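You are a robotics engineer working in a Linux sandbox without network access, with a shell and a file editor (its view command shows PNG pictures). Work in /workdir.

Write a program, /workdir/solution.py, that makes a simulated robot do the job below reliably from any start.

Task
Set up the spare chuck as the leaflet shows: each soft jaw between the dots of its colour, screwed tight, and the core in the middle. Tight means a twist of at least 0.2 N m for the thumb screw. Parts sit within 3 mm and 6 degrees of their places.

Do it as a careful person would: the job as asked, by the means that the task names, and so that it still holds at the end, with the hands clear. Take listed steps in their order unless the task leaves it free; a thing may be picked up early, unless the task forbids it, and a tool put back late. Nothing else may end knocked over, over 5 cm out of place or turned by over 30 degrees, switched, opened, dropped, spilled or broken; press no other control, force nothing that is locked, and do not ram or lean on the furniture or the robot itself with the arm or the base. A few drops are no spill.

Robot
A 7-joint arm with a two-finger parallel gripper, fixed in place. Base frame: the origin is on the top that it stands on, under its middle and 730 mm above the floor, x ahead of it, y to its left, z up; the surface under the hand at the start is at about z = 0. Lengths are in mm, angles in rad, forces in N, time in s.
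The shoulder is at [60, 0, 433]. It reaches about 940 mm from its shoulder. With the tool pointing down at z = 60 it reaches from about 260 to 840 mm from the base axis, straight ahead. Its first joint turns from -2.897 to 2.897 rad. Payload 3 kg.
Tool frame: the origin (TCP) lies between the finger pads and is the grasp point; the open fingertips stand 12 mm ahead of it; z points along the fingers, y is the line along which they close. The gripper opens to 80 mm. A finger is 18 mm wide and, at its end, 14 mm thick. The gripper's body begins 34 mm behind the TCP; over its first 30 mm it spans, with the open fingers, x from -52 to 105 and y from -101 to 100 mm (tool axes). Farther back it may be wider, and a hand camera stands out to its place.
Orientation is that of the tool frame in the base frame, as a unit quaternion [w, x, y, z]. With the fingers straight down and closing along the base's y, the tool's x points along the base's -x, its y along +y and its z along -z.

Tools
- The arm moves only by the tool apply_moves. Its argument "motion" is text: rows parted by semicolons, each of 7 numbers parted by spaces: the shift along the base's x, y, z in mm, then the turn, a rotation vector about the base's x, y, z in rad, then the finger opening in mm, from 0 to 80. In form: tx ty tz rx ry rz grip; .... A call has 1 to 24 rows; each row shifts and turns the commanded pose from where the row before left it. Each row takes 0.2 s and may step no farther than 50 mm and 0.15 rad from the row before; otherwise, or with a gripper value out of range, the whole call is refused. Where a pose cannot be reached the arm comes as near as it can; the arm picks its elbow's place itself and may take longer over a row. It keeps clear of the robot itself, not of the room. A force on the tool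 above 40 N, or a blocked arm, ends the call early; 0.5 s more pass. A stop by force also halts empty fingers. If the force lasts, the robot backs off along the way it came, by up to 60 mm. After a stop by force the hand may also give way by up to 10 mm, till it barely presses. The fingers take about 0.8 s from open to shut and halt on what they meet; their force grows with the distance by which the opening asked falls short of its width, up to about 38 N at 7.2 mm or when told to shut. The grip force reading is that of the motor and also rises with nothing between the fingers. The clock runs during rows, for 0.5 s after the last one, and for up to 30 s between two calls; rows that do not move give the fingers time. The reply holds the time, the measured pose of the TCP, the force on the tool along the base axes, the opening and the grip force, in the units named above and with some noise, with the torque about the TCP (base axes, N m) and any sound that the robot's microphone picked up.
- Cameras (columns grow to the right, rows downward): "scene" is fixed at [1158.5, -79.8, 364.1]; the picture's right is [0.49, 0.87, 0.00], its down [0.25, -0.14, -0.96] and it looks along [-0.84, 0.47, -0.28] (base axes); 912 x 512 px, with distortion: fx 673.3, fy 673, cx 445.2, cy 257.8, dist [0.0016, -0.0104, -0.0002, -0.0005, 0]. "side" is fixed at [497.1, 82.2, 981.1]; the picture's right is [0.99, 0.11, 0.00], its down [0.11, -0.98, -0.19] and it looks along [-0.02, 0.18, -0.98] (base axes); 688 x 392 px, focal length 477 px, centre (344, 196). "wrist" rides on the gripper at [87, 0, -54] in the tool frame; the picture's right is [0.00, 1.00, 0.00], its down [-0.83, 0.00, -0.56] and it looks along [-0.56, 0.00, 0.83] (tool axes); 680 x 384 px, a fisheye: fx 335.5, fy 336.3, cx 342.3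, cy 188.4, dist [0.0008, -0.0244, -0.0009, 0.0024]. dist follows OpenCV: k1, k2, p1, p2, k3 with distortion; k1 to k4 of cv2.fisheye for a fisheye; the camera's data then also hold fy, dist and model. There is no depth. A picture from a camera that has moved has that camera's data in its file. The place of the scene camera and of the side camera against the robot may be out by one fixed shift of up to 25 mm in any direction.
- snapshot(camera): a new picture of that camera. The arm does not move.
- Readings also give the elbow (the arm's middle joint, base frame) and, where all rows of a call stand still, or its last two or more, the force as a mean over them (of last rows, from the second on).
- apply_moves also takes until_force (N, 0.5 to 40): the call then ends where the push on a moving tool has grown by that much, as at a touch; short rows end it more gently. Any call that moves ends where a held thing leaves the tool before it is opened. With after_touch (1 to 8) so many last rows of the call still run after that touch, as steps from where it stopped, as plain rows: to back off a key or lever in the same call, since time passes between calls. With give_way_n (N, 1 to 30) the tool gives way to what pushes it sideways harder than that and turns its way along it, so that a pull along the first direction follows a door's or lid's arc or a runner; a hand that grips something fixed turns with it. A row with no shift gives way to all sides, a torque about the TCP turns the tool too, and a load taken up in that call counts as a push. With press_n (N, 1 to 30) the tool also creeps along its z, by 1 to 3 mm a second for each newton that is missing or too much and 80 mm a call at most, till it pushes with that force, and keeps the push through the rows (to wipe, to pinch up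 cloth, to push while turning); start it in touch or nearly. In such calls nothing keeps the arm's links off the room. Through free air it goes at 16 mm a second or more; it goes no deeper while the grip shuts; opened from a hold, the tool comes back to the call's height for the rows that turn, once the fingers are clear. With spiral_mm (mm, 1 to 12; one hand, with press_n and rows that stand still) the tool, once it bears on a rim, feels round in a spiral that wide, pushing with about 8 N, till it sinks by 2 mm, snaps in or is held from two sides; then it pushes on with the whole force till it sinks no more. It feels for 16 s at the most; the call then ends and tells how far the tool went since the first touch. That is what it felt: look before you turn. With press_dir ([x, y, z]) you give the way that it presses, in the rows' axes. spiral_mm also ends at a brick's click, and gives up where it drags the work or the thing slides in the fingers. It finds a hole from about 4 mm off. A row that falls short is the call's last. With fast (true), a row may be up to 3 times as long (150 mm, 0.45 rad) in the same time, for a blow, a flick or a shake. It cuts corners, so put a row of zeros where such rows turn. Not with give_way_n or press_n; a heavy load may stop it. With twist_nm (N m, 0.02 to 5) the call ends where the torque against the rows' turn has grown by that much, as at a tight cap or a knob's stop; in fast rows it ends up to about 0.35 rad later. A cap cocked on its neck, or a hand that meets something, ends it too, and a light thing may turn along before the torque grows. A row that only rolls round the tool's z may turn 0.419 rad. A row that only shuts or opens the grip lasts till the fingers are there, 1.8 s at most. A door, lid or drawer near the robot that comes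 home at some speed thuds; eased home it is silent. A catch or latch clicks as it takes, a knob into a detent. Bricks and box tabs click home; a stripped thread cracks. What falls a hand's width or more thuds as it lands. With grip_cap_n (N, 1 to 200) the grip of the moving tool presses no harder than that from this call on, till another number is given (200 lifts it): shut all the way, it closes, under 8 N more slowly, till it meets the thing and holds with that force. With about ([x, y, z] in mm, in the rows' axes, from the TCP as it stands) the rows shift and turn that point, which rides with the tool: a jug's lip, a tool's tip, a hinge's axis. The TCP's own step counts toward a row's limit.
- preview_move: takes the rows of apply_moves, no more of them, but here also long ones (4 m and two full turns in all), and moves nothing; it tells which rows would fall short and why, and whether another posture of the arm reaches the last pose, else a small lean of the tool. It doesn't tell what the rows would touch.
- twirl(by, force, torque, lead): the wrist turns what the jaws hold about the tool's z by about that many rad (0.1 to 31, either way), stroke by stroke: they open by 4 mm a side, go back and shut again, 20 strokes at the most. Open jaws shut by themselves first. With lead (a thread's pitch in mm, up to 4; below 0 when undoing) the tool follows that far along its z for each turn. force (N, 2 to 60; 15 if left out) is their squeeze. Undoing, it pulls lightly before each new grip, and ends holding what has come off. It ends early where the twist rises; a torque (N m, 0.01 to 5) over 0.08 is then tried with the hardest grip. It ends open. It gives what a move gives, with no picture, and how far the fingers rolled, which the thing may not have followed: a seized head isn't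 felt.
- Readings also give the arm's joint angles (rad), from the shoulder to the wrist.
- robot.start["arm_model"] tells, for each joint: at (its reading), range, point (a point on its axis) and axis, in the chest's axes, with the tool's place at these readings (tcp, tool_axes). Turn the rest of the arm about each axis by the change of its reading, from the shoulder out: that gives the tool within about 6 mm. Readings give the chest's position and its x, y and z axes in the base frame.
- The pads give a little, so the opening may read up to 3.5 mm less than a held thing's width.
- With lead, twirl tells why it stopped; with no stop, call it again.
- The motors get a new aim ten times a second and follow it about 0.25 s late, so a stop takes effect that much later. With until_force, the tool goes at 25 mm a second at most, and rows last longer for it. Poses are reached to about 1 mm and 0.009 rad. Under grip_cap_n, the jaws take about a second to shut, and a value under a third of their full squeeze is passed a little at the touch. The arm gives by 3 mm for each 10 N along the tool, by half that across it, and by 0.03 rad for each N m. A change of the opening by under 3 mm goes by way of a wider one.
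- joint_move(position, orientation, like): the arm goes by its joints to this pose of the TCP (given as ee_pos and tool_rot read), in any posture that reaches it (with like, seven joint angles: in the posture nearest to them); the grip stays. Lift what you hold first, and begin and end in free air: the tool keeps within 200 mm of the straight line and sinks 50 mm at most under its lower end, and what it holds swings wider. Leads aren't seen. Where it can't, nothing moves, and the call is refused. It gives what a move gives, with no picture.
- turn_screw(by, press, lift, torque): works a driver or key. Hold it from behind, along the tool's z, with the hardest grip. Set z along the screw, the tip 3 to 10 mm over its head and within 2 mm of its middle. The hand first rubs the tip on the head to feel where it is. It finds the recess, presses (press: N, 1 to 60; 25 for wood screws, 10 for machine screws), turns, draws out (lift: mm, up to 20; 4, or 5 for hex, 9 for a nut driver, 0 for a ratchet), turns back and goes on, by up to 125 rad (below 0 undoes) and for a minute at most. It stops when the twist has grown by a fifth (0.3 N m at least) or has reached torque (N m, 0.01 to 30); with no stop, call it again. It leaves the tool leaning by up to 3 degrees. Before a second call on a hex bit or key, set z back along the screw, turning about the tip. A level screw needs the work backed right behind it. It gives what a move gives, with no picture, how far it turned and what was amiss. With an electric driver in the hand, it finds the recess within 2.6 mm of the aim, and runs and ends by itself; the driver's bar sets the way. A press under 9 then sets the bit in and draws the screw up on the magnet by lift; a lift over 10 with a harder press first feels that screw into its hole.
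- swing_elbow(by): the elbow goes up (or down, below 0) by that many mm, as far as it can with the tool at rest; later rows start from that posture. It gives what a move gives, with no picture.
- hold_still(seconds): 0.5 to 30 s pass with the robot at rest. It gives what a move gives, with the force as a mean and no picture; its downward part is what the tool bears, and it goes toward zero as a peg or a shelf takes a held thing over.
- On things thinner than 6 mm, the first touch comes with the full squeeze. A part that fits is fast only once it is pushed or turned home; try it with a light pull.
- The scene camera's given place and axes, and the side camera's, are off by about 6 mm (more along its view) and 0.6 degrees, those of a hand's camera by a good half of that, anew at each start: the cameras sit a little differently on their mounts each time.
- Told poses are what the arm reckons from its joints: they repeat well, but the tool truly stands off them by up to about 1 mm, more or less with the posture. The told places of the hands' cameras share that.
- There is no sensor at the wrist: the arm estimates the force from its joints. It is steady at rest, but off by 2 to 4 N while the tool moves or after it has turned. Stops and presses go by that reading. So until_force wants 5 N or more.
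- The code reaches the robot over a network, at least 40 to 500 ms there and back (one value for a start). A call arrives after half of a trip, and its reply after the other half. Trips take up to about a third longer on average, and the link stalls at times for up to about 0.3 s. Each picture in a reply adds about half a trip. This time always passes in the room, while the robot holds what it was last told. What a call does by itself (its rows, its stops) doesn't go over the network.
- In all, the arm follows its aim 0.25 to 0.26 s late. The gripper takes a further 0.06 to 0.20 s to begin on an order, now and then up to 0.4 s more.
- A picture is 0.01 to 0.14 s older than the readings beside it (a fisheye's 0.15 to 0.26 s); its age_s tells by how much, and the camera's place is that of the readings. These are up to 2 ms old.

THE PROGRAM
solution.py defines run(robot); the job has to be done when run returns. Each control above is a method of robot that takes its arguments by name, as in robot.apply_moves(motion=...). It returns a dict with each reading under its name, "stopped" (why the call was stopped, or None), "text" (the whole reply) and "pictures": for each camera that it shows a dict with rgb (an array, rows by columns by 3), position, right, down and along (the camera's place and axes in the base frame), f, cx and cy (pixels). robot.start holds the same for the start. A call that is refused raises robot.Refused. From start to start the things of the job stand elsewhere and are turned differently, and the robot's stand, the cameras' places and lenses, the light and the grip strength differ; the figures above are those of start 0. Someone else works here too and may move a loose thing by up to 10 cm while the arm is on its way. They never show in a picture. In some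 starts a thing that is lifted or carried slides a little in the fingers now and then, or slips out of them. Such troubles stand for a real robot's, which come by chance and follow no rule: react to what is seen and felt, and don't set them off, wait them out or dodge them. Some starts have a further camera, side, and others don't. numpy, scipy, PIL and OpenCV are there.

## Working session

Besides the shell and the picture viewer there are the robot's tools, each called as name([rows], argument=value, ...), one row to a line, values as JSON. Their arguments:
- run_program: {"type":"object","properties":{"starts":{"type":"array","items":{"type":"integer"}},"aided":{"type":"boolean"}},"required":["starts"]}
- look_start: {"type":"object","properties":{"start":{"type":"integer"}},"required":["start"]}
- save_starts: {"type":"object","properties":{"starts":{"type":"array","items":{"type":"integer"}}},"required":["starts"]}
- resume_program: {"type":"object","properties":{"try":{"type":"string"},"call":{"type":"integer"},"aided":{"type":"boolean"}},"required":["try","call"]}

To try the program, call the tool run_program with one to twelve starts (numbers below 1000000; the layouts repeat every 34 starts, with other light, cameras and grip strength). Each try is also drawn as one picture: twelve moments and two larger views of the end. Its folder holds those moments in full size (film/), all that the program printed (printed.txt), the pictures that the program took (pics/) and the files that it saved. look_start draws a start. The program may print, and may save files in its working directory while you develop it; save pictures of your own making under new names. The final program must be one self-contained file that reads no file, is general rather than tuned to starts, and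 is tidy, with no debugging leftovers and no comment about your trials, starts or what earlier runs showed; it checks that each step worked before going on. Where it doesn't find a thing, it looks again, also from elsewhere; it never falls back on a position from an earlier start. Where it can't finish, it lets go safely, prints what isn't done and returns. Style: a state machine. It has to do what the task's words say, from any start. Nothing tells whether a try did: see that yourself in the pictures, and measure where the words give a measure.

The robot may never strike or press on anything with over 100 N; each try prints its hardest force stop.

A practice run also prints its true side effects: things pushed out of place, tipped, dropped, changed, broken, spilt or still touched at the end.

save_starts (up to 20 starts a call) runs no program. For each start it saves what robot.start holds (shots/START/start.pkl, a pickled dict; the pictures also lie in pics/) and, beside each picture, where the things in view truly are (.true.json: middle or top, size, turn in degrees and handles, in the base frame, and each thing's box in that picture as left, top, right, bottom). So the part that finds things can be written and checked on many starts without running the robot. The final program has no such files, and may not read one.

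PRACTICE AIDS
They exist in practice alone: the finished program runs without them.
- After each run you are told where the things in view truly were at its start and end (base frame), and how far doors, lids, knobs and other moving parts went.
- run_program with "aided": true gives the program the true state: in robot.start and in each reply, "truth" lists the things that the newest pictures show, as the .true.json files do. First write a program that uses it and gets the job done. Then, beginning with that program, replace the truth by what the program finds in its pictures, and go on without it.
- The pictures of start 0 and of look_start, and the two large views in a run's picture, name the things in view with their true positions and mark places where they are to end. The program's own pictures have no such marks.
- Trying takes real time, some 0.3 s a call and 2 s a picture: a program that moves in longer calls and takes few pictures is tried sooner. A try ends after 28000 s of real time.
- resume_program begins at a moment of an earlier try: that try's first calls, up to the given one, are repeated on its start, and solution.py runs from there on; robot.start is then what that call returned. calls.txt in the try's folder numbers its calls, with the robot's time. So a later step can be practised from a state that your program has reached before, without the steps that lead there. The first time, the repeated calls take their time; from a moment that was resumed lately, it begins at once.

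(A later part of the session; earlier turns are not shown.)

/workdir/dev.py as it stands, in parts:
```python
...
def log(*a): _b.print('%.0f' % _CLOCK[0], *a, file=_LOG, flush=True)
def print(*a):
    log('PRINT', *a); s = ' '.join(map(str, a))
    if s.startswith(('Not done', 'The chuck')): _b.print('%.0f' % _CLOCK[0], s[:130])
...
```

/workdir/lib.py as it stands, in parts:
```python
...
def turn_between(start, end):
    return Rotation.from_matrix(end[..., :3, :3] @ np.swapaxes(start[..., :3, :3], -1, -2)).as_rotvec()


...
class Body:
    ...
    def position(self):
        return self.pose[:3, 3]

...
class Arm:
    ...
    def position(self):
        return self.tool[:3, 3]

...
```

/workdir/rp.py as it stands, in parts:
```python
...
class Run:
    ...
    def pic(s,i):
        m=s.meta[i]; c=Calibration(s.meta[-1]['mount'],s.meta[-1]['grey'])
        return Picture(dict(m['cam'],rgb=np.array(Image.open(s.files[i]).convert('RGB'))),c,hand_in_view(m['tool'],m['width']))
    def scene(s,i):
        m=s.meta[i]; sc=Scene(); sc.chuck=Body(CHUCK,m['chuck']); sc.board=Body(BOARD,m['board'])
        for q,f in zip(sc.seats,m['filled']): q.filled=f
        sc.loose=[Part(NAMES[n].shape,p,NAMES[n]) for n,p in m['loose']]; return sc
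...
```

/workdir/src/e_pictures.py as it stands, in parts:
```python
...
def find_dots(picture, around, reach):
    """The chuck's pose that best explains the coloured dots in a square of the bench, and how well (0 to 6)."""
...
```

```bash
cd /workdir; cat src/b_kit.py src/d_scene.py; cat dev.py; cat rp.py
```

```text
# ---------------------------------------------------------------------------------------------
# The kit. The chuck's and the board's frames lie on the table under the chuck's axis, with y
# towards the leaflet; a part's frame lies in its middle, with z up as it is fitted.
# ---------------------------------------------------------------------------------------------

BOARD_TOP, RACK_TOP, CHUCK_FACE, MASTER_TOP, JAW_TOP = 8.0, 42.0, 48.0, 62.0, 86.0
STATIONS = {colour: pose(rotation=turn(Z, np.radians(angle)))
            for colour, angle in (("red", 90), ("yellow", 210), ("blue", 330))}
DOT_RADIUS = 6.25
DOTS = {colour: outward(station, np.array([[57.4, -23.3, 48.2], [57.4, 23.3, 48.2]]))
        for colour, station in STATIONS.items()}


def station_marks(colour):
    points, tangents = joined([square(13, (37, 0, MASTER_TOP), 4), circle(4.2, (61, 0, MASTER_TOP), 8)])
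    station = STATIONS[colour]
    return joined([(outward(station, points), tangents @ station[:3, :3].T)]
                  + [circle(DOT_RADIUS, dot, 20) for dot in DOTS[colour]])


CHUCK = Shape(Barrel((BOARD_TOP, CHUCK_FACE), 75),
              *[Box((24, 75), (-11, 11), (CHUCK_FACE, MASTER_TOP), station) for station in STATIONS.values()],
              marks=[circle(9, CHUCK_FACE * Z, 16)] + [station_marks(colour) for colour in STATIONS])
SHEET = Box((-420, 420), (-130, 190), (0, BOARD_TOP))
BOARD = Shape(SHEET, Box((156, 314), (-53, -27), (BOARD_TOP, RACK_TOP)), Box((153, 187), (63, 97), (BOARD_TOP, 23)))
LEAFLET_AND_WALL = Shape(Box((-235, 235), (0, 200), (-20, 305), pose((0, 203, 0), turn(X, np.radians(-28)))),
                         Box((-1500, 1500), (400, 600), (0, 1500)))
TABLE = Shape(Box((-2000, 2000), (-2000, 2000), (-200, 0)))
STAND = Shape(Box((-200, 147.5), (-130, 215), (70, 100)), Barrel((0, 70), 150, at=(-10, 30)),
              Barrel((100, 300), 85, at=(60, 0)), Barrel((100, 1200), 30, at=(-160, 175)))

ROUND = [turn(Z, angle) for angle in np.arange(24) * np.pi / 12]
SQUARE = [turn(Z, angle) @ turn(X, flip) for angle in np.arange(4) * np.pi / 2 for flip in (0, np.pi)]
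ON_SIDE, ON_END, INVERTED = turn(X, np.pi / 2), turn(Y, np.pi / 2), turn(X, np.pi)


@dataclass(eq=False)
class Kind:
    name: str
    colour: str
    shape: Shape
    symmetries: list        # turns that leave the part the same
    rests: list             # the ways it can stand or lie
    showy: tuple            # where its colour shows best
    holds: list             # where the pads may take it, the best place first
    tail: tuple             # where they take it when it stands on its head
    entry: float            # how far it sinks from the rim of its seat
    finger_floor: float     # the fingertips stay above this height on the part, so that it can go right in
    closings: tuple = (Y,)  # the lines along which the fingers may close, but for the symmetries
    leans: tuple = (0,)     # from which it comes to stand upright when it is let go
    thread: float = 0.0     # how far it is screwed down after it has been put in

    @property
    def is_round(self):
        return self.symmetries is ROUND


STOP = Kind("depth stop", "yellow", Shape(Barrel((-20, -18), 6.3, 8), Barrel((-18, -4), 8), Barrel((-4, 20), 12.25)),
            ROUND, [np.eye(3), ON_SIDE, INVERTED],
            showy=(0, 0, 8), holds=[(0, 0, 10)], tail=(0, 0, -16), entry=16, finger_floor=12.5, leans=(0, 0.12))
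TENON = Kind("tenon block", "steel", Shape(Box((-5.75, 5.75), (-5.75, 5.75), (-10.7, 10.7))),
             SQUARE, [np.eye(3), ON_SIDE],
             showy=(0, 0, 8), holds=[(0, 0, 4)], tail=(0, 0, -4), entry=10, finger_floor=1.5, leans=(0, 0.15, 0.3))
JAW_HOLE = np.array([[12.0, 0, 12]])
JAW_SHAPE = Shape(Box((-26.7, 26.7), (-12.9, 12.9), (-11.75, 11.75)),
                  marks=[circle(4.5, (12, 0, 12), 16), circle(4.5, (12, 0, -12), 16), square(14, (-12, 0, -12), 5)])
JAWS = {colour: Kind(f"{colour} soft jaw", colour, JAW_SHAPE, [np.eye(3)], [np.eye(3), ON_SIDE, ON_END],
                     showy=(0, 0, 0), holds=[(-2, 0, 3), (-16, 0, 3), (14, 0, 3)], tail=(0, 0, -4), entry=12,
                     finger_floor=-9, closings=(Y, -Y, X, -X), leans=(0, 0.15, 0.3)) for colour in STATIONS}
SCREW = Kind("thumb screw", "black", Shape(Barrel((-24, -21.5), 2.4, 3.1), Barrel((-21.5, 9), 3.85),
                                           Barrel((9, 12), 7.5), Barrel((12, 24), 12.25)),
             ROUND, [np.eye(3), turn(X, np.radians(76)), INVERTED],
             showy=(0, 0, 18), holds=[(0, 0, 18)], tail=(0, 0, -17), entry=26, finger_floor=13, leans=(), thread=7)
CORE = Kind("core", "copper", Shape(Barrel((-26.5, -23.5), 18.5, 21.25), Barrel((-23.5, 3.3), 21.25),
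                                    Barrel((3.3, 23), 14.3, 12.3), Barrel((23, 26.5), 12.3, 9.5)),
            ROUND, [np.eye(3), ON_SIDE, INVERTED],
            showy=(0, 0, 3), holds=[(0, 0, -2)], tail=(0, 0, -16), entry=14, finger_floor=-10, leans=(0, 0.15))
KINDS = [STOP, TENON, *JAWS.values(), SCREW, CORE]


@dataclass(eq=False)
class Part(Body):
    kind: Kind

    @property
    def lies(self):
        return abs(self.pose[2, 2]) < 0.5

    @property
    def showy_point(self):
        return outward(self.pose, np.array([self.kind.showy]))[0]

    def skin(self, spacing=5):
        return outward(self.pose, self.shape.surface(spacing))


@dataclass(eq=False)
class Seat:
    """One step of the leaflet: a kind of part and its place in the chuck's frame."""
    name: str
    kind: Kind
    place: np.ndarray
    filled: bool = False


def leaflet_steps():
    """The seats, step by step; within a step their order is free."""
    def at(colour, radius, height):
        return STATIONS[colour] @ pose((radius, 0, height))

    return [[Seat("depth stop", STOP, pose((0, 0, 52)))],
            [Seat(f"tenon block at {colour}", TENON, at(colour, 37, 63)) for colour in STATIONS],
            [Seat(f"{colour} soft jaw", JAWS[colour], at(colour, 49, 74)) for colour in STATIONS],
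            [Seat(f"thumb screw at {colour}", SCREW, at(colour, 61, 77)) for colour in STATIONS],
            [Seat("core", CORE, pose((0, 0, 98.5)))]]


# ---------------------------------------------------------------------------------------------
# What is known of the bench
# ---------------------------------------------------------------------------------------------

FAR = 45.0              # clearances are not worked out beyond this
TALLEST_LOOSE = 62.0    # no loose part stands higher above the table


class Scene:
    def __init__(self):
        self.table, self.stand = Body(TABLE, pose()), Body(STAND, pose())
        self.board = self.chuck = None
        self.loose = []
        self.steps = leaflet_steps()

    @property
    def seats(self):
        return [seat for step in self.steps for seat in step]

    @property
    def leaflet(self):
        return Body(LEAFLET_AND_WALL, self.board.pose)

    def open_seats(self, kind):
        return [seat for seat in self.seats if seat.kind is kind and not seat.filled]

    def fitted(self, seat):
        return Part(seat.kind.shape, self.chuck.pose @ seat.place, seat.kind)

    def covers(self, seat):
        """Whether a later part hides the part in a seat."""
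        return seat.kind in (STOP, TENON) and any(
            other.filled and other.place[2, 3] > seat.place[2, 3] and np.linalg.norm((other.place - seat.place)[:2, 3]) < 15
            for other in self.seats)

    def obstacles(self, without=None):
        """Everything that stands above the table."""
        bodies = [self.stand] + self.loose
        if self.chuck:
            bodies += [self.board, self.chuck, self.leaflet]
            bodies += [self.fitted(seat) for seat in self.seats if seat.filled]
        return [body for body in bodies if body is not without]

    def ground_under(self, points):
        """Height of the table or of the board's sheet."""
        local = inward(self.board.pose, points) * (1, 1, 0) + Z
        return np.where(SHEET.distance(local) < 0, BOARD_TOP, 0.0)

    def bears(self, point, height, within):
        """Whether the table, the board or the chuck has an upper face at this height under or near a point."""
        points = np.r_[circle(within, point, 8)[0], [point]] * (1, 1, 0) + height * Z
        if height <= BOARD_TOP:
            return np.any((self.ground_under(points) == height) & (self.chuck.distance(points + 20 * Z) > 0))
        bodies = [self.chuck] + [self.fitted(seat) for seat in self.seats if seat.filled]
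        under, over = (np.min([body.distance(points + rise * Z) for body in bodies], 0) for rise in (-1, 1))
        return np.any((under < 0) & (over > 0))

    def clearance(self, points, without=None, padding=0.0):
        """For each set of points (the last axis but one), how near it comes to anything."""
        nearest = points[..., 2] - padding
        for body in self.obstacles(without):
            if isinstance(body, Part) or body is self.chuck:
                size = 100 if body is self.chuck else 35
                near = np.abs(points - body.position).max(-1) < size + FAR + np.max(padding)
                gap = np.full(near.shape, np.inf)
                gap[near] = body.distance(points[near])
            else:
                gap = body.distance(points)
            nearest = np.minimum(nearest, gap - padding)
        return np.minimum(nearest.min(-1), FAR)

    def in_sight(self, eye, points, without=None):
        return ~np.any([body.hides(eye, points) for body in self.obstacles(without)], axis=0)




# ---- development logging (never part of the final file)
import pickle, time as _time, builtins as _b
np.set_printoptions(precision=2, suppress=True, linewidth=220)
_LOG = open('log.txt', 'w'); _META = []; _CLOCK = [0.0]
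def log(*a): _b.print('%.0f' % _CLOCK[0], *a, file=_LOG, flush=True)
def print(*a):
    log('PRINT', *a); s = ' '.join(map(str, a))
    if s.startswith(('Not done', 'The chuck')): _b.print('%.0f' % _CLOCK[0], s[:130])
_call = Arm.call
def _logged(self, control, **k):
    o = _call(self, control, **k); _CLOCK[0] = o['time']
    if control != 'hold_still':
        log('   ', control, {a: b for a, b in k.items() if a not in ('motion', 'position', 'orientation', 'like')} or '', self.position, 'F', self.force, 'Tz', self.torque[2], 'w', self.width, self.angles if control in ('joint_move', 'twirl') else '', o.get('heard') or '', (self.stopped or '')[:110])
    return o
Arm.call = _logged
def _snap(self):
    self.arm.call('hold_still', seconds=0.5)
    o = self.arm.robot.snapshot(camera='wrist'); d = o['pictures']['wrist']
    _META.append(dict(tag=self._state, tool=self.arm.tool, width=self.arm.width, truth=o.get('truth'), cam={k: v for k, v in d.items() if k != 'rgb'},
        mount=self.calibration.mount, grey=self.calibration.grey, chuck=self.scene.chuck and self.scene.chuck.pose, board=self.scene.board and self.scene.board.pose,
        filled=[s.filled for s in self.scene.seats], loose=[(p.kind.name, p.pose) for p in self.scene.loose], time=_CLOCK[0],
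        held=self.held and (self.held.kind.name, self.held.pose), part=self.transfer and (self.transfer.part.kind.name, self.transfer.part.pose),
        seat=self.transfer and self.transfer.goal.seat and self.transfer.goal.seat.name))
    pickle.dump(_META, open('meta.pkl', 'wb')); log('    snap', len(_META) - 1)
    for t in o.get('truth') or []:
        if 'size' in t and self.held is not None and np.linalg.norm(np.array(t['centre']) - self.arm.position) < 45:
            log('    TRUE in hand', t['name'], inward(self.arm.tool, np.array(t['centre'])), 'tilt', t['tilt'])
    return Picture(d, self.calibration, hand_in_view(self.arm.tool, self.arm.width))
Job.snap = _snap
def _wrap(name, after=None):
    f = getattr(Job, name)
    def g(self, *a, **k):
        if after is None: self._state = name; log('STATE', name)
        before = (self.held and self.held.pose, self.scene.chuck); t0 = _time.process_time()
        r = f(self, *a, **k)
        if after: after(self, r, before, *a)
        elif name == 'choose' and r is State.APPROACH:
            t = self.transfer; log('  plan', t.part.kind.name, t.part.position, 'up %.2f' % t.part.pose[2, 2], 'pitch %.0f' % np.degrees(np.arcsin(t.grasp.tool[2, 0])), 'place %.0f' % np.degrees(tilt_of(t.goal.pose @ np.linalg.inv(t.grasp.held))), t.goal.seat and t.goal.seat.name, 'rise', t.goal.rise, 'open %.0f' % t.grasp.opening, '$%.1f' % t.price, 'cpu %.1f' % (_time.process_time() - t0))
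        return r
    setattr(Job, name, g)
for _s in State:
    if _s is not State.DONE: _wrap(_s.name.lower())
_wrap('see_in_hand', lambda j, r, b, *a: log('  in hand', b[0][:3, 3], '->', j.held.position, 'turn', np.degrees(turn_between(b[0], j.held.pose))))
_wrap('see_chuck', lambda j, r, b, *a: a[0] and log('  chuck', j.scene.chuck.position, 'moved', j.scene.chuck.position - b[1].position, np.degrees(turn_between(b[1].pose, j.scene.chuck.pose))[2].round(2), 'met %.2f' % share_met(j.scene.chuck, j.views(a[0], j.scene.chuck))))
_wrap('see_seated', lambda j, r, b, *a: log('  seated', a[0].name, a[2:], r and ('q%.2f s%.0f' % (r.quality, r.support), inward(j.scene.fitted(a[0]).pose, r.part.position))))
_wrap('note', lambda j, r, b, *a: a[0] and log('  note', '; '.join('%s %s up%.1f q%.2f' % (s.part.kind.name[:5], s.part.position.round(), s.part.pose[2, 2], s.quality) for s in a[0])))
"""replay helpers for dev runs"""
from viz import *
import os,json
NAMES={k.name:k for k in KINDS}
TRUTH={'depth stop':STOP,'tenon block':TENON,'thumb screw':SCREW,'round mould core':CORE,**{k.name:k for k in JAWS.values()}}
class Run:
    def __init__(s,run):
        s.run=run if '/' in run else sorted(glob.glob(f'runs/{run}'))[-1]
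        s.meta=pickle.load(open(f'{s.run}/meta.pkl','rb'))
        f=sorted(glob.glob(f'{s.run}/pics/*_wrist.png'),key=lambda f:int(f.split('/')[-1].split('_')[0])); s.files=f[len(f)-len(s.meta):]
    def pic(s,i):
        m=s.meta[i]; c=Calibration(s.meta[-1]['mount'],s.meta[-1]['grey'])
        return Picture(dict(m['cam'],rgb=np.array(Image.open(s.files[i]).convert('RGB'))),c,hand_in_view(m['tool'],m['width']))
    def scene(s,i):
        m=s.meta[i]; sc=Scene(); sc.chuck=Body(CHUCK,m['chuck']); sc.board=Body(BOARD,m['board'])
        for q,f in zip(sc.seats,m['filled']): q.filled=f
        sc.loose=[Part(NAMES[n].shape,p,NAMES[n]) for n,p in m['loose']]; return sc
    def job(s,i):
        st=pickle.load(open('shots/0/start.pkl','rb')); st['stopped']=None
        class R: start=st
        j=Job(R()); m=s.meta[i]; j.scene=s.scene(i); j.planner=TransferPlanner(j.arm,j.scene); j.arm.tool=m['tool']; j.arm.width=m['width']
        j.arm.angles=j.arm.kinematics.solve(m['tool'][None])[0][0]
        if m['held']: k=NAMES[m['held'][0]]; j.held=Part(k.shape,m['held'][1],k)
        return j
```

```bash
cd /workdir; awk '$1>=540 && $1<=680' runs/023_start58/log.txt | grep -v "seated\|note" | cut -c1-200 | head -70
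```

```text
565     twirl {'by': 18, 'force': 15, 'torque': 0.32, 'lead': 1.25} [379.3  12.3 102.7] F [0.1 1.  1.3] Tz 0.12 w 38.4 [ 0.04  0.36  0.08  2.87  0.31 -0.09 -0.09]  the twist at the wrist rose to the t
566     apply_moves  [379.3  12.3 102.7] F [-0.2  1.2  1.1] Tz 0.12 w 38.4   
567     apply_moves  [379.1  12.6 122.6] F [1.1 0.  1.6] Tz -0.21 w 38.4   
568     apply_moves  [379.   12.6 167.7] F [0.3 0.6 1.9] Tz -0.16 w 38.4   
570     joint_move  [379.4  12.3 167.7] F [ 0.4 -0.5  1.2] Tz 0.02 w 38.4 [ 0.07  0.05 -0.03  2.96  0.03  0.13 -0.51]  
571     snap 44
571   chuck [437.86  27.99   0.  ] moved [-0.39 -0.22  0.  ] -0.07 met 0.77
571 PRINT thumb screw at blue: tight
571 STATE choose
571   plan thumb screw [290.03 -63.47  33.  ] up 1.00 pitch 20 place 20 thumb screw at yellow rise 6.5 open 36 $1.8 cpu 2.1
571 STATE approach
574     apply_moves  [379.3  12.3 167.7] F [0.7 0.2 1.1] Tz 0.09 w 35.4   
577     joint_move  [306.2 -45.1 120. ] F [ 1.7 -0.7  0.9] Tz -0.06 w 35.4 [-0.18  0.2  -0.03  2.91 -0.99  0.36 -0.08]  
578     snap 45
578 STATE pick
579     apply_moves  [297.1 -54.2  83.4] F [ 1.7 -0.1  0.7] Tz -0.01 w 35.4   
580     apply_moves  [295.5 -54.9  84.5] F [1.2 0.4 1.1] Tz 0.02 w 35.4   
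581     apply_moves  [296.7 -54.4  83.6] F [-0.3  0.3  1.5] Tz 0.0 w 35.4   
583     apply_moves {'until_force': 8} [290.  -63.3  54.4] F [ 0.7  0.7 -1.3] Tz -0.07 w 35.4   
584     apply_moves  [290.4 -63.2  54.4] F [ 1.9 -1.4  0.4] Tz -0.19 w 25.2   
585     apply_moves {'until_force': 20} [290.4 -63.2  54.5] F [ 1.  -0.6  0.8] Tz -0.27 w 25.2   stopped in row 2: the force on the tool changed by as much as was asked; the commanded pose now lies on
586     apply_moves {'until_force': 20} [289.8 -63.4  55.8] F [-0.4  0.4  6.2] Tz -0.26 w 25.2   stopped in row 2: the force on the tool changed by as much as was asked; the commanded pose now lies on
588     apply_moves {'until_force': 20} [289.8 -63.5  56. ] F [-0.3  0.5  2.8] Tz -0.18 w 25.2   stopped in row 3: the force on the tool changed by as much as was asked; the commanded pose now lies on
588 PRINT pick: lifting was stopped: stopped in row 3: the force on the tool changed by as much as was asked; the commanded pose now lies on the row's line, as far along as the tool got
588 STATE recover
589     apply_moves {'until_force': 15} [289.8 -63.5  56. ] F [ 1.6 -1.4 -2.2] Tz 0.07 w 25.2   stopped in row 2: the force on the tool changed by as much as was asked; the commanded pose now lies on 
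589 STATE set_down
592     joint_move  [290.4 -63.9 379.5] F [-0.4  0.   0.2] Tz -0.06 w 24.6 [-0.04 -0.86 -0.01  2.92 -0.29  1.32 -0.8 ]  
596     joint_move  [540.9 243.6 380.4] F [ 2.3 -2.9 -1.6] Tz -0.01 w 24.6 [ 0.47  0.12  0.09  2.04 -0.34  1.18 -0.91]  
598     joint_move  [540.4 243.7 113.6] F [ 2.1  0.  -1.2] Tz 0.0 w 24.6 [ 0.55  0.62 -0.02  2.08 -0.5   0.67 -0.68]  
599     snap 46
599     TRUE in hand thumb screw [-13.14   1.05  20.21] tilt 18
599 PRINT the thumb screw has slid in the fingers
601     joint_move  [539.3 243.9 124.5] F [ 0.2 -0.5 -0.9] Tz 0.04 w 24.6 [ 0.55  0.59 -0.02  2.09 -0.49  0.68 -0.69]  
602     joint_move  [540.  245.4 125. ] F [ 1.8 -3.6  0.6] Tz 0.22 w 24.6 [ 0.64  0.68 -0.02  1.94 -0.64  0.99 -0.54]  
603     joint_move  [540.6 246.1 117.5] F [ 0.3 -2.  -1.1] Tz 0.18 w 24.6 [ 0.64  0.7  -0.02  1.93 -0.64  0.98 -0.54]  
603   in hand [-7.44 -0.   20.07] -> [-13.16   0.48  20.47] turn [ -0.36 -16.36  -0.05]
604     apply_moves  [540.7 245.   70.7] F [ 2.5 -1.6  1.5] Tz 0.13 w 24.6   
606     apply_moves {'until_force': 5} [541.2 246.3  56.4] F [-2.2 -1.7 -1.1] Tz 0.16 w 24.6   stopped in row 6: the force on the tool changed by as much as was asked; the commanded pose now lies on t
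608     apply_moves  [541.3 246.3  56.3] F [-2.  -0.9 -0.9] Tz 0.09 w 33.6   
609     apply_moves  [540.1 257.3  72.8] F [-0.3 -0.2 -1.8] Tz -0.18 w 33.6   
610     apply_moves  [538.6 284.3 108.9] F [-0.7  0.1 -1.9] Tz -0.22 w 33.6   
611     joint_move  [540.8 244.2 138.6] F [-2.2 -1.1 -1.7] Tz -0.11 w 33.6 [ 0.5   0.55 -0.01  2.13 -0.24  0.62 -0.61]  
612     snap 47
616     joint_move  [526.4 258.2 136.4] F [-4.1  2.3  0.4] Tz -0.11 w 33.6 [ 0.53  0.51 -0.02  2.25  0.03  0.39  1.26]  
617     snap 48
617 STATE take_stock
620     joint_move  [458.9  -8.3 267.2] F [-6.   0.6  0.9] Tz -0.45 w 33.6 [-0.09  0.06 -0.11  2.45  0.5   1.1   0.51]  
621     snap 49
623     joint_move  [455.2  28.1 194.3] F [-2.6  0.2 -0.2] Tz -0.18 w 33.6 [0.06 0.13 0.01 2.6  0.02 0.6  0.05]  
624     snap 50
628     joint_move  [424.7  15.2 195.1] F [-5.7  1.2  1.4] Tz -0.31 w 33.6 [0.14 0.03 0.02 2.85 0.85 0.15 1.68]  
629     snap 51
629 PRINT take_stock: the chuck is not seen where it was
629 STATE recover
630     apply_moves  [424.8  15.2 195. ] F [-6.   0.8  1.2] Tz -0.35 w 42.6   
631     apply_moves  [424.8  15.6 229.1] F [-4.6  1.3  0.1] Tz -0.45 w 42.6   
631 STATE take_stock
633     joint_move  [407.9  -1.2 267.4] F [-6.2  1.8  1.2] Tz -0.71 w 42.6 [ 0.   -0.32 -0.02  2.95  1.41  0.41  1.04]  
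634     snap 52
636     joint_move  [425.1  15.6 194.8] F [-5.9  3.1  1.7] Tz -0.22 w 42.6 [0.11 0.03 0.04 2.85 0.84 0.15 1.68]  
638     snap 53
641     joint_move  [443.   27.8 196.5] F [-2.2  0.6 -1.4] Tz -0.1 w 42.6 [ 0.05  0.06  0.02  2.77 -0.02  0.32  0.09]  
642     snap 54
642 PRINT take_stock: the chuck is not seen where it was
642 STATE recover
643     apply_moves  [443.   27.9 196.5] F [-2.   0.4 -1.3] Tz -0.04 w 51.6   
644     apply_moves  [442.2  28.1 230.2] F [-3.2  0.7 -1.7] Tz -0.17 w 51.6   
644 STATE take_stock
646     joint_move  [449.  -12.5 267.6] F [-6.2  0.5  1.4] Tz -0.74 w 51.6 [-0.09 -0.01 -0.13  2.56  0.62  1.    0.64]  
```

```bash
cd /workdir; cat src/c_arm.py; sed -n 1,200p src/e_pictures.py | grep -n "^def \|^class \|    def "
```

```text
# ---------------------------------------------------------------------------------------------
# The arm and its hand
# ---------------------------------------------------------------------------------------------

CAMERA_PLACE = np.array([86.6, 0.0, -53.2])
CAMERA_SLANT = np.radians(34.2)
PAD_CORNERS = np.array([[-9, 0, 12], [9, 0, 12], [9, 0, -8], [-9, 0, -8]], float)
LINK_RADIUS = 62
PALM = Box((-32, 32), (-102, 102), (-105, -34))
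HAND_BODY = Shape(PALM, Box((-52, -32), (-17, 17), (-80, -37)), Box((32, 108), (-22, 22), (-82, -39)),
                  Barrel((-250, -105), 48))


@lru_cache(maxsize=None)
def fingers(opening):
    """The fingers in the tool frame, for an opening in whole mm."""
    sections = ((9, (0, 14.5), (-8, 12)), (10, (5, 23), (-18, -6)), (11, (10, 32), (-34, -16)))
    return Shape(*[Box((-x, x), side * (opening / 2 + np.array(y)), z) for side in (-1, 1) for x, y, z in sections])


def hand_points(opening, fine=False):
    front = HAND_BODY.surface(7)[HAND_BODY.surface(7)[:, 2] > -50] if fine else np.zeros((0, 3))
    return np.concatenate([fingers(round(opening)).surface(4 if fine else 9), HAND_BODY.surface(24), front])


def hand_in_view(tool, opening):
    return [Body(fingers(round(opening)), tool), Body(Shape(PALM), tool)]


def tool_rotation(heading, pitch):
    """Fingers down and the camera facing along the heading; a pitch above 0 raises the camera."""
    return turn(Z, heading) @ np.diag([-1.0, 1.0, -1.0]) @ turn(Y, pitch)


def tilt_of(tool):
    return np.arccos(np.clip(-tool[..., 2, 2], -1, 1))


class Kinematics:
    """Forward and inverse kinematics for many postures at a time."""

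    def __init__(self, start):
        model, chest = start["arm_model"], np.array(start["chest position"])
        self.zero = np.array(model["at"])
        self.low, self.high = np.array(model["range"]).T
        self.points, self.axes = chest + model["point"], unit(np.array(model["axis"]))
        self.tool = pose(chest + model["tcp"], Rotation.from_matrix(np.transpose(model["tool_axes"])).as_matrix())
        self.shoulder = self.points[0]

    def forward(self, angles):
        """The tool's poses, and a point and the direction of each joint's axis."""
        turns = turn(self.axes, angles - self.zero)
        steps = pose(self.points - (turns @ self.points[:, :, None])[..., 0], turns)
        chain = [steps[:, 0]]
        for joint in range(1, 7):
            chain.append(chain[-1] @ steps[:, joint])
        chain = np.stack(chain, 1)
        points = (chain[..., :3, :3] @ self.points[:, :, None])[..., 0] + chain[..., :3, 3]
        return chain[:, -1] @ self.tool, points, (chain[..., :3, :3] @ self.axes[:, :, None])[..., 0]

    def seed(self, tools):
        wrist = tools[:, :3, 3] - 200 * tools[:, :3, 2] - self.shoulder
        azimuth, reach = np.arctan2(wrist[:, 1], wrist[:, 0]), np.hypot(wrist[:, 0], wrist[:, 1])
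        roll = azimuth - np.arctan2(-tools[:, 0, 1], tools[:, 1, 1])
        middle = (self.low[6] + self.high[6]) / 2
        zero = np.zeros(len(tools))
        return np.c_[azimuth, np.interp(reach, (250, 750), (-0.1, 1.0)), zero,
                     np.interp(reach, (250, 750), (2.8, 1.2)), zero, zero + 0.8,
                     (roll - middle + np.pi) % (2 * np.pi) - np.pi + middle]

    def solve(self, tools, seeds=None):
        """Postures with the elbow up and the joints off their stops, and whether each reaches its pose."""
        angles = np.clip(self.seed(tools) if seeds is None else seeds, self.low, self.high)
        for remaining in range(30, -1, -1):
            reached, points, axes = self.forward(angles)
            error = np.c_[(tools[:, :3, 3] - reached[:, :3, 3]) / 300, turn_between(reached, tools)]
            if not remaining:
                return angles, np.linalg.norm(error, axis=1) < 0.004
            columns = np.concatenate([np.cross(axes, reached[:, None, :3, 3] - points) / 300, axes], 2)
            jacobian = np.swapaxes(columns, 1, 2)
            wish = np.maximum(self.low + 0.3 - angles, 0) - np.maximum(angles - self.high + 0.3, 0)
            wish -= angles * (0, 0, 0.4, 0, 0.03, 0, 0)
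            wish *= remaining > 4
            rest = error[..., None] - jacobian @ wish[..., None]
            step = wish + (columns @ np.linalg.solve(jacobian @ columns + 0.002 * np.eye(6), rest))[..., 0]
            step /= np.maximum(np.abs(step).max(1, keepdims=True) / 0.4, 1)
            angles = np.clip(angles + step, self.low, self.high)

    def slack(self, angles):
        """How far postures are from a joint's stop and from the stretched arm; the elbow may fold nearly shut."""
        stops = np.minimum(angles - self.low, self.high + (0, 0, 0, 0.07, 0, 0, 0) - angles).min(-1)
        return np.minimum(stops, angles[..., 3] - 0.55)

    def links(self, angles):
        """Centres of balls of LINK_RADIUS that cover the forearm and the wrist."""
        points = self.forward(angles)[1]
        share = np.linspace(0, 1, 5)[:, None]
        return points[:, None, 3] * (1 - share) + points[:, None, 5] * share


5:def sample(image, pixels):
20:def chroma(tone):
24:def ramp(value, start, end):
29:class Calibration:
37:class Outline:
45:class Picture:
48:    def __init__(self, data, calibration, hand):
61:    def colours(self):
78:    def camera(self):
82:    def eye(self):
85:    def project(self, points):
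92:    def trace(self, points, tangents):
97:    def frames(self, points):
103:    def scale_at(self, point):
107:    def contrast(self, pixels, normals):
113:    def edginess(self, pixels, normals, plain=0.03):
118:class View:
121:    def __init__(self, picture, obstacles=(), point=None, of_hand=False):
127:    def shows(self, points):
133:    def outline(self, body):
146:class Matches:
154:    def misses(self, frame):
158:def match_edges(view, body, reach):
173:def close_in(matches, frame_for, unknown, tolerance):
175:    def misses(trial):
189:def fit_edges(body, views, freedom, reaches=(4, 2.5, 2)):
196:    def frame_for(trial):
```

```bash
cd /workdir; cat > t37.py <<'E'
import glob,re,sys
for run in sorted(glob.glob('runs/02[1-9]_start*')+glob.glob('runs/03*_start*')):
    L=open(run+'/log.txt').read().split('\n')
    plan=None
    for i,l in enumerate(L):
        if ' plan ' in l: plan=l
        if 'STATE pick' in l and 'thumb' in plan:
            seg=[]
            for m in L[i+1:i+14]:
                if 'STATE' in m: break
                seg.append(m)
            pulls=[m for m in seg if "'until_force': 20" in m]
            st=[m for m in pulls if 'stopped' in m]
            if st:
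                print(run[5:],plan.split('place')[0][:90], len(st))
                k=seg.index(pulls[0])
                for m in seg[k-2:k+4]: print('      ',re.sub(r'\s+',' ',m)[:125])
E
python3 t37.py | head -90; grep -h " plan thumb" runs/02[23]*/log.txt | grep "up 1.00" | awk '{for(i=1;i<=NF;i++) if($i=="pitch") print $(i+1)}' | sort -n | uniq -c
```

```text
022_start36 915   plan thumb screw [  79.91 -250.06   33.  ] up 1.00 pitch 20  1
       928 apply_moves {'until_force': 8} [ 79.4 -249.4 53.2] F [-1.3 1.6 0.2] Tz 0.07 w 35.3 
       929 apply_moves [ 79.3 -249.9 53.2] F [-1.5 -0.9 0.5] Tz -0.24 w 25.9 
       930 apply_moves {'until_force': 20} [ 79.4 -249.7 53.8] F [-0.2 0.8 1.3] Tz -0.09 w 25.6 stopped in row 2: the force on the t
       932 apply_moves {'until_force': 20} [ 79.1 -249.3 96. ] F [ 0.9 -0.8 -1.4] Tz -0.18 w 24.5 
       935 apply_moves {'until_force': 20} [ 63.1 -251.5 143.7] F [ 0.5 1.4 -0.5] Tz -0.14 w 24.5 
022_start59 527   plan thumb screw [290.22 -63.92  33.  ] up 1.00 pitch 20  1
       538 apply_moves {'until_force': 8} [289.2 -63. 54.6] F [-1. 1.3 -1.4] Tz 0.1 w 35.4 
       539 apply_moves [289.8 -63.5 53.8] F [ 2.8 -1.1 0.5] Tz 0.28 w 25.2 
       540 apply_moves {'until_force': 20} [290.2 -63. 57.5] F [-0.8 -0.8 -3. ] Tz -0.15 w 24.7 stopped in row 2: the force on the t
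       543 apply_moves {'until_force': 20} [288.1 -63.4 92.4] F [ 0.5 -1.5 -0.3] Tz -0.27 w 24.7 
       545 apply_moves {'until_force': 20} [302.4 -51.4 143. ] F [-0.5 0.6 -2.6] Tz 0.19 w 24.7 
023_start51 794   plan thumb screw [869.8  149.71  33.  ] up 1.00 pitch 20  3
       806 apply_moves {'until_force': 8} [869.7 149.4 54.2] F [-2.6 0.5 -0.6] Tz 0.11 w 35.2 
       807 apply_moves [869.6 150.4 54.4] F [ 0.1 3.2 -0.3] Tz 0.22 w 25.1 
       808 apply_moves {'until_force': 20} [869.6 150.4 54.5] F [-0.1 -0.2 0.1] Tz -0.05 w 25.1 stopped in row 3: the force on the t
       810 apply_moves {'until_force': 20} [869.5 150.4 54.5] F [0.3 0.4 0.4] Tz -0.06 w 25.1 stopped in row 3: the force on the too
       811 apply_moves {'until_force': 20} [869.5 150.4 54.5] F [-0.1 0.7 0.1] Tz 0.04 w 25.1 stopped in row 3: the force on the too
       811 PRINT pick: lifting was stopped: stopped in row 3: the force on the tool changed by as much as was asked; the commanded p
023_start53 865   plan thumb screw [290.31 -63.46  33.  ] up 1.00 pitch 20  1
       878 apply_moves {'until_force': 8} [289.7 -63.6 54.9] F [-0.3 0.4 -0.3] Tz 0.07 w 35.4 
       879 apply_moves [290.2 -64.1 54.7] F [ 0.8 -0.8 0.5] Tz -0.1 w 25.2 
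       881 apply_moves {'until_force': 20} [289.9 -63.8 57.2] F [-0.3 0.9 1. ] Tz 0.04 w 24.6 stopped in row 3: the force on the too
       884 apply_moves {'until_force': 20} [290.4 -64.4 95.4] F [-0.8 -0.4 -1.4] Tz -0.11 w 24.6 
       886 apply_moves {'until_force': 20} [301.2 -50. 143.3] F [ 0.5 0.1 -0.8] Tz 0.06 w 24.6 
023_start58 571   plan thumb screw [290.03 -63.47  33.  ] up 1.00 pitch 20  3
       583 apply_moves {'until_force': 8} [290. -63.3 54.4] F [ 0.7 0.7 -1.3] Tz -0.07 w 35.4 
       584 apply_moves [290.4 -63.2 54.4] F [ 1.9 -1.4 0.4] Tz -0.19 w 25.2 
       585 apply_moves {'until_force': 20} [290.4 -63.2 54.5] F [ 1. -0.6 0.8] Tz -0.27 w 25.2 stopped in row 2: the force on the to
       586 apply_moves {'until_force': 20} [289.8 -63.4 55.8] F [-0.4 0.4 6.2] Tz -0.26 w 25.2 stopped in row 2: the force on the to
       588 apply_moves {'until_force': 20} [289.8 -63.5 56. ] F [-0.3 0.5 2.8] Tz -0.18 w 25.2 stopped in row 3: the force on the to
       588 PRINT pick: lifting was stopped: stopped in row 3: the force on the tool changed by as much as was asked; the commanded p
      1 -28
      1 -20
     45 0
      4 10
     10 20
      6 28
```

```bash
cd /workdir; sed -n 100,200p src/c_arm.py; grep -n "class Arm" -A95 src/g_motion.py | head -120
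```

```text
9:class Arm:
10-    """The robot's controls and its last readings."""
11-
12-    def __init__(self, robot):
13-        self.robot, self.kinematics = robot, Kinematics(robot.start)
14-        self.opening = 80.0     # the opening asked for; 0 while gripping
15-        self.note(robot.start)
16-
17-    def note(self, reply):
18-        self.tool = pose(reply["ee_pos"], Rotation.from_quat(np.roll(reply["tool_rot"], -1)).as_matrix())
19-        self.angles, self.width = np.array(reply["joint angles"]), reply["width"]
20-        self.force, self.torque = np.array(reply["force"]), np.array(reply["torque"])
21-        self.stopped = reply["stopped"] or ""
22-        return reply
23-
24-    def call(self, control, **arguments):
25-        try:
26-            return self.note(getattr(self.robot, control)(**arguments))
27-        except self.robot.Refused as refusal:
28-            raise Setback(f"{control} was refused: {refusal}") from refusal
29-
30-    @property
31-    def position(self):
32-        return self.tool[:3, 3]
33-
34-    def rows(self, step, count, **options):
35-        row = " ".join(f"{value:.5f}" for value in (*step, self.opening))
36-        return self.call("apply_moves", motion=";".join([row] * count), **options)
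37-
38-    def slide(self, goal, pace=40.0, **options):
39-        """Go straight to a pose near by, pace mm to a row."""
40-        step = np.r_[goal[:3, 3] - self.position, turn_between(self.tool, goal)]
41-        count = int(max(np.linalg.norm(step[:3]) / pace, np.linalg.norm(step[3:]) / 0.12)) + 1
42-        return self.rows(step / min(count, 24), min(count, 24), **options)
43-
44-    def settle(self, goal):
45-        """Go to a pose near by and take out what the arm falls short by."""
46-        for _ in range(3):
47-            self.slide(goal, pace=20)
48-            if self.stopped or np.linalg.norm(goal[:3, 3] - self.position) < 0.6:
49-                return
50-
51-    def set_opening(self, opening, **options):
52-        self.opening = float(np.clip(opening, 0, 80))
53-        return self.rows(np.zeros(6), 1, **options)
54-
55-    def swing(self, angles, halvings=3):
56-        """Go to a posture by the joints. A leg that strays from the straight line, or is refused, is halved."""
57-        tools = self.kinematics.forward(np.linspace(self.angles, angles, 5))[0]
58-        places = tools[:, :3, 3]
59-        bulge = np.linalg.norm(places - np.linspace(places[0], places[-1], 5), axis=1).max()
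60-        direct = bulge < 150 and min(places[0, 2], places[-1, 2]) - places[:, 2].min() < 35
61-        if not (direct and self.jumps(tools[-1], angles)):
62-            if halvings and np.abs(angles - self.angles).max() > 0.2:
63-                for posture in ((self.angles + angles) / 2, angles):
64-                    self.swing(posture, halvings - 1)
65-            else:
66-                self.slide(tools[-1])
67-        if self.stopped:
68-            raise Setback(f"a move was stopped: {self.stopped}")
69-
70-    def jumps(self, tool, angles):
71-        """Ask for one move by the joints; whether it was accepted."""
72-        orientation = np.roll(Rotation.from_matrix(tool[:3, :3]).as_quat(), 1)
73-        try:
74-            self.call("joint_move", position=tool[:3, 3].tolist(), orientation=orientation.tolist(), like=angles.tolist())
75-        except Setback:
76-            return False
77-        return True
78-
79-
80-class Planner:
81-    """Chooses postures and routes that keep clear of the scene."""
82-
83-    def __init__(self, arm, scene):
84-        self.arm, self.scene, self.kinematics = arm, scene, arm.kinematics
85-
86-    def clearance(self, tools, angles, points, without=None):
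87-        """Room around the arm's links and around points that ride with the tool."""
88-        return np.minimum(self.scene.clearance(outward(tools, points), without),
89-                          self.scene.clearance(self.kinematics.links(angles), without, LINK_RADIUS))
90-
91-    def effort(self, start, goal):
92-        return np.abs(goal - start).max(-1)
93-
94-    def route(self, goal, points):
95-        """Postures that lead to a goal, as low as the things on the bench allow."""
96-        ends = np.array([self.arm.angles, goal])
97-        tools = self.kinematics.forward(ends)[0]
98-        routes = [[]]
99-        for height in (125, 160, 210, 280, 380):
100-            rise = np.maximum(height - tools[:, 2, 3], 0)
101-            raised, reached = self.kinematics.solve(shifted(tools, np.outer(rise, Z)), ends)
102-            if reached.all():
103-                routes += [list(raised[rise > 0])]
104-        upright = np.array([[np.arctan2(y, x), -0.1, 0, 2.2, 0, 0.9, roll]
```

```bash
cd /workdir; sed -n 186,266p src/e_pictures.py; cat > t38.py <<'E'
from rp import *
r=Run('023_start58')
for i in (49,52,55,58):
    m=r.meta[i]; p=r.pic(i); sc=r.scene(i)
    f,s=find_dots(p,sc.chuck.position,150)
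    t=[t for t in m['truth'] if 'chuck' in t['name']]
    print(i,m['tag'],'score %.1f'%s,f[:3,3].round(1),np.degrees(turn_between(sc.chuck.pose,f))[2].round(1),'was',sc.chuck.position.round(1),[(q['name'],q.get('centre')) for q in t][:1])
m=r.meta[45]; sc=r.scene(45)
E
export OMP_NUM_THREADS=1 OPENBLAS_NUM_THREADS=1; timeout 200 python3 t38.py
```

```text
    return unknown


def fit_edges(body, views, freedom, reaches=(4, 2.5, 2)):
    """Move a body till its edges lie on those in the pictures.

    The rows of freedom are the ways it may move (shift and turn), each as long as it is likely to.
    """
    start, unknown = body.pose, np.zeros(len(freedom))

    def frame_for(trial):
        return nudged(start, trial @ freedom)

    for reach in reaches:
        matches = [match_edges(view, body, reach) for view in views]
        unknown = close_in(matches, frame_for, unknown, 0.35 * reach)
        body = replace(body, pose=frame_for(unknown))
    return body


def share_met(body, views):
    """The share of a body's visible edge points that lie on an edge in the pictures."""
    matches = [match_edges(view, body, 2.5) for view in views]
    met = np.concatenate([(match.weights > 0.15) & (np.abs(match.misses(body.pose)) < 1) for match in matches])
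    return met.sum() / (len(met) + 5)


def on_the_level(shift, twist):
    return np.diag([shift, shift, 0, 0, 0, twist])[[0, 1, 5]]


# ---------------------------------------------------------------------------------------------
# Finding the chuck and calibrating the camera on it
# ---------------------------------------------------------------------------------------------

DOT_TINTS = {"red": (1, -0.5, -0.5), "yellow": (0.4, 0.4, -0.8), "blue": (-0.6, -0.4, 1)}


def find_dots(picture, around, reach):
    """The chuck's pose that best explains the coloured dots in a square of the bench, and how well (0 to 6)."""
    cell = 2.0 if reach > 200 else 1.0
    steps = np.arange(-reach, reach, cell)
    plane = (grid(steps, steps, [0]) + (*around[:2], CHUCK_FACE)).reshape(len(steps), len(steps), 3)
    tone, framed = sample(picture.tone, picture.project(plane)), picture.frames(plane)
    spot = cv2.GaussianBlur(tone, (0, 0), 2.5 / cell)
    ring = np.round(circle(11 / cell, (0, 0, 0), 8)[0][:, :2]).astype(int)
    maps, places = {}, []
    for colour, tint in DOT_TINTS.items():
        shade = spot @ np.float32(tint)
        surround = np.sort([np.roll(shade, step, (0, 1)) for step in ring], axis=0)[-2]
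        maps[colour] = np.clip(shade - surround, 0, None) * framed
        peaks = np.where(maps[colour] == cv2.dilate(maps[colour], np.ones((7, 7))), maps[colour], 0)
        for peak in plane.reshape(-1, 3)[np.argsort(-peaks.ravel())[:25]]:
            turns = turn(Z, np.arange(120) * np.pi / 60)
            places += [pose((peak - turns @ dot) * (1, 1, 0), turns) for dot in DOTS[colour]]
    places = np.concatenate(places)
    score = sum(np.tanh(sample(maps[colour], (outward(places, dots) - plane[0, 0])[..., 1::-1] / cell) / 0.25).sum(1)
                for colour, dots in DOTS.items())
    return places[score.argmax()], score.max()


def calibrate(pictures, chucks, calibration):
    """Fit the chuck's pose, and the calibration in place, to pictures with a rough chuck each."""
    views = [View(picture) for picture in pictures]
    chucks = [fit_edges(chuck, [view], on_the_level(5, 0.05)) for view, chuck in zip(views, chucks)]
    start, unknown = chucks[0].pose, np.zeros(9)

    def frame_for(trial):
        calibration.mount = nudged(pose(), trial[3:] * np.repeat([3, 0.004], 3))
        return nudged(start, trial[:3] @ on_the_level(20, 0.1))

    for reach, tolerance in ((4, 20), (4, 2), (3, 1), (2, 0.7), (2, 0.7)):
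        matches = [match_edges(view, chuck, reach) for view, chuck in zip(views, chucks)]
        unknown = close_in(matches, frame_for, unknown, tolerance)
        chucks = [Body(CHUCK, frame_for(unknown))] * len(pictures)
    face = outward(chucks[0].pose, circle(16, CHUCK_FACE * Z, 12)[0])
    tones = np.concatenate([sample(picture.tone, picture.project(face)) for picture in pictures])
    calibration.grey = np.median(chroma(tones[tones.max(1) <= np.percentile(tones.max(1), 70)]), 0)
    return chucks[0]


49 take_stock score 3.4 [440.3  19.3  -0. ] 0.0 was [437.9  28.    0. ] [('spare chuck', [442.0, 19.0, 35.0])]
52 take_stock score 3.3 [439.3  20.3  -0. ] 0.0 was [437.9  28.    0. ] [('spare chuck', [442.0, 19.0, 35.0])]
55 take_stock score 3.2 [440.3  19.3  -0. ] 0.0 was [437.9  28.    0. ] [('spare chuck', [442.0, 19.0, 35.0])]
58 take_stock score 3.3 [441.3  18.3  -0. ] 0.0 was [437.9  28.    0. ] [('spare chuck', [442.0, 19.0, 35.0])]
```

```bash
cd /workdir; cat > t38.py <<'E'
from rp import *
r=Run('023_start58')
for i in (1,44,49,58):
    m=r.meta[i]; print(i,[(q['name'],q.get('centre'),q.get('turn')) for q in m['truth'] if not any(k in q['name'] for k in('jaw','tenon','stop','core'))])
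print(r.meta[44]['truth'][0])
E
export OMP_NUM_THREADS=1 OPENBLAS_NUM_THREADS=1; timeout 200 python3 t38.py; awk '$1>=235 && $1<=470' runs/023_start47/log.txt | grep "plan\|PRINT\|TRUE\|note\|in hand" | cut -c1-200 | head -60
```

```text
1 [('thumb screw', [290.0, -64.0, 33.0], None), ('thumb screw', [244.0, -110.0, 33.0], None), ('thumb screw', [198.0, -156.0, 33.0], None), ('spare chuck', [438.0, 28.0, 35.0], None), ('chuck kit board', [460.0, 7.0, 21.0], None), ('chuck leaflet', [671.0, -175.0, 133.0], None)]
44 [('thumb screw', [290.0, -64.0, 33.0], None), ('thumb screw', [379.0, 12.0, 77.0], None), ('thumb screw', [198.0, -156.0, 33.0], None), ('spare chuck', [438.0, 28.0, 35.0], None), ('chuck kit board', [460.0, 7.0, 21.0], None), ('chuck leaflet', [671.0, -175.0, 133.0], None)]
49 [('thumb screw', [573.0, 192.0, 32.0], None), ('thumb screw', [383.0, 2.0, 77.0], None), ('thumb screw', [205.0, -169.0, 33.0], None), ('spare chuck', [442.0, 19.0, 35.0], None), ('chuck kit board', [464.0, -2.0, 21.0], None), ('chuck leaflet', [671.0, -175.0, 133.0], None)]
58 [('thumb screw', [573.0, 192.0, 32.0], None), ('thumb screw', [383.0, 2.0, 77.0], None), ('thumb screw', [205.0, -169.0, 33.0], None), ('spare chuck', [442.0, 19.0, 35.0], None), ('chuck kit board', [464.0, -2.0, 21.0], None), ('chuck leaflet', [671.0, -175.0, 133.0], None)]
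{'name': 'depth stop', 'centre': [438.0, 29.0, 52.0], 'size': [25.0, 25.0, 40.0], 'yaw': 156.0, 'tilt': 0, 'foot_top_z': [32.0, 72.0]}
241 PRINT tenon block at red: in place
241   plan red soft jaw [234.51 348.72  19.75] up 1.00 pitch 0 place 0 red soft jaw rise 0 open 36 $0.8 cpu 0.2
258 PRINT insert: the fingers are 0 mm apart, not on the red soft jaw
284   note red s [352. 369.  21.] up0.0 q0.93
284   plan yellow soft jaw [132.82 330.01  19.75] up 1.00 pitch -10 place 10 yellow soft jaw rise 0 open 36 $1.2 cpu 1.8
311     TRUE in hand yellow soft jaw [ 2.72 -0.59  4.09] tilt 0
311   in hand [ 2.69 -0.    4.04] -> [2.6  0.12 3.69] turn [-0.   -0.44  0.  ]
324 PRINT yellow soft jaw: in place
324   plan blue soft jaw [299.26 348.89  19.75] up 1.00 pitch 0 place 0 blue soft jaw rise 0 open 36 $1.3 cpu 2.4
345     TRUE in hand blue soft jaw [-16.36  -0.17   2.19] tilt 0
345   in hand [-15.83   0.     3.23] -> [-16.01   0.61   2.6 ] turn [ 0.   -0.18  0.  ]
360 PRINT blue soft jaw: in place
360   plan red soft jaw [351.88 368.63  20.9 ] up 0.00 pitch 0 place 0 None rise 0.0 open 64 $1.9 cpu 5.4
391     TRUE in hand red soft jaw [3.   0.13 3.8 ] tilt 90
391   in hand [2.29 0.   4.  ] -> [ 2.3  -0.05  4.29] turn [-0.01 -0.3   0.  ]
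406   note red s [296. 362.  21.] up0.0 q0.96
418   plan red soft jaw [295.8  361.92  20.9 ] up 0.00 pitch 40 place 33 None rise 0.0 open 64 $5.5 cpu 9.3
451     TRUE in hand red soft jaw [-0.87  1.04  6.52] tilt 163
451   in hand [-0.19  0.    5.32] -> [0.1  0.29 5.91] turn [-0.01 -0.06  0.01]
470   note red s [146. 416.  20.] up-1.0 q0.96
```

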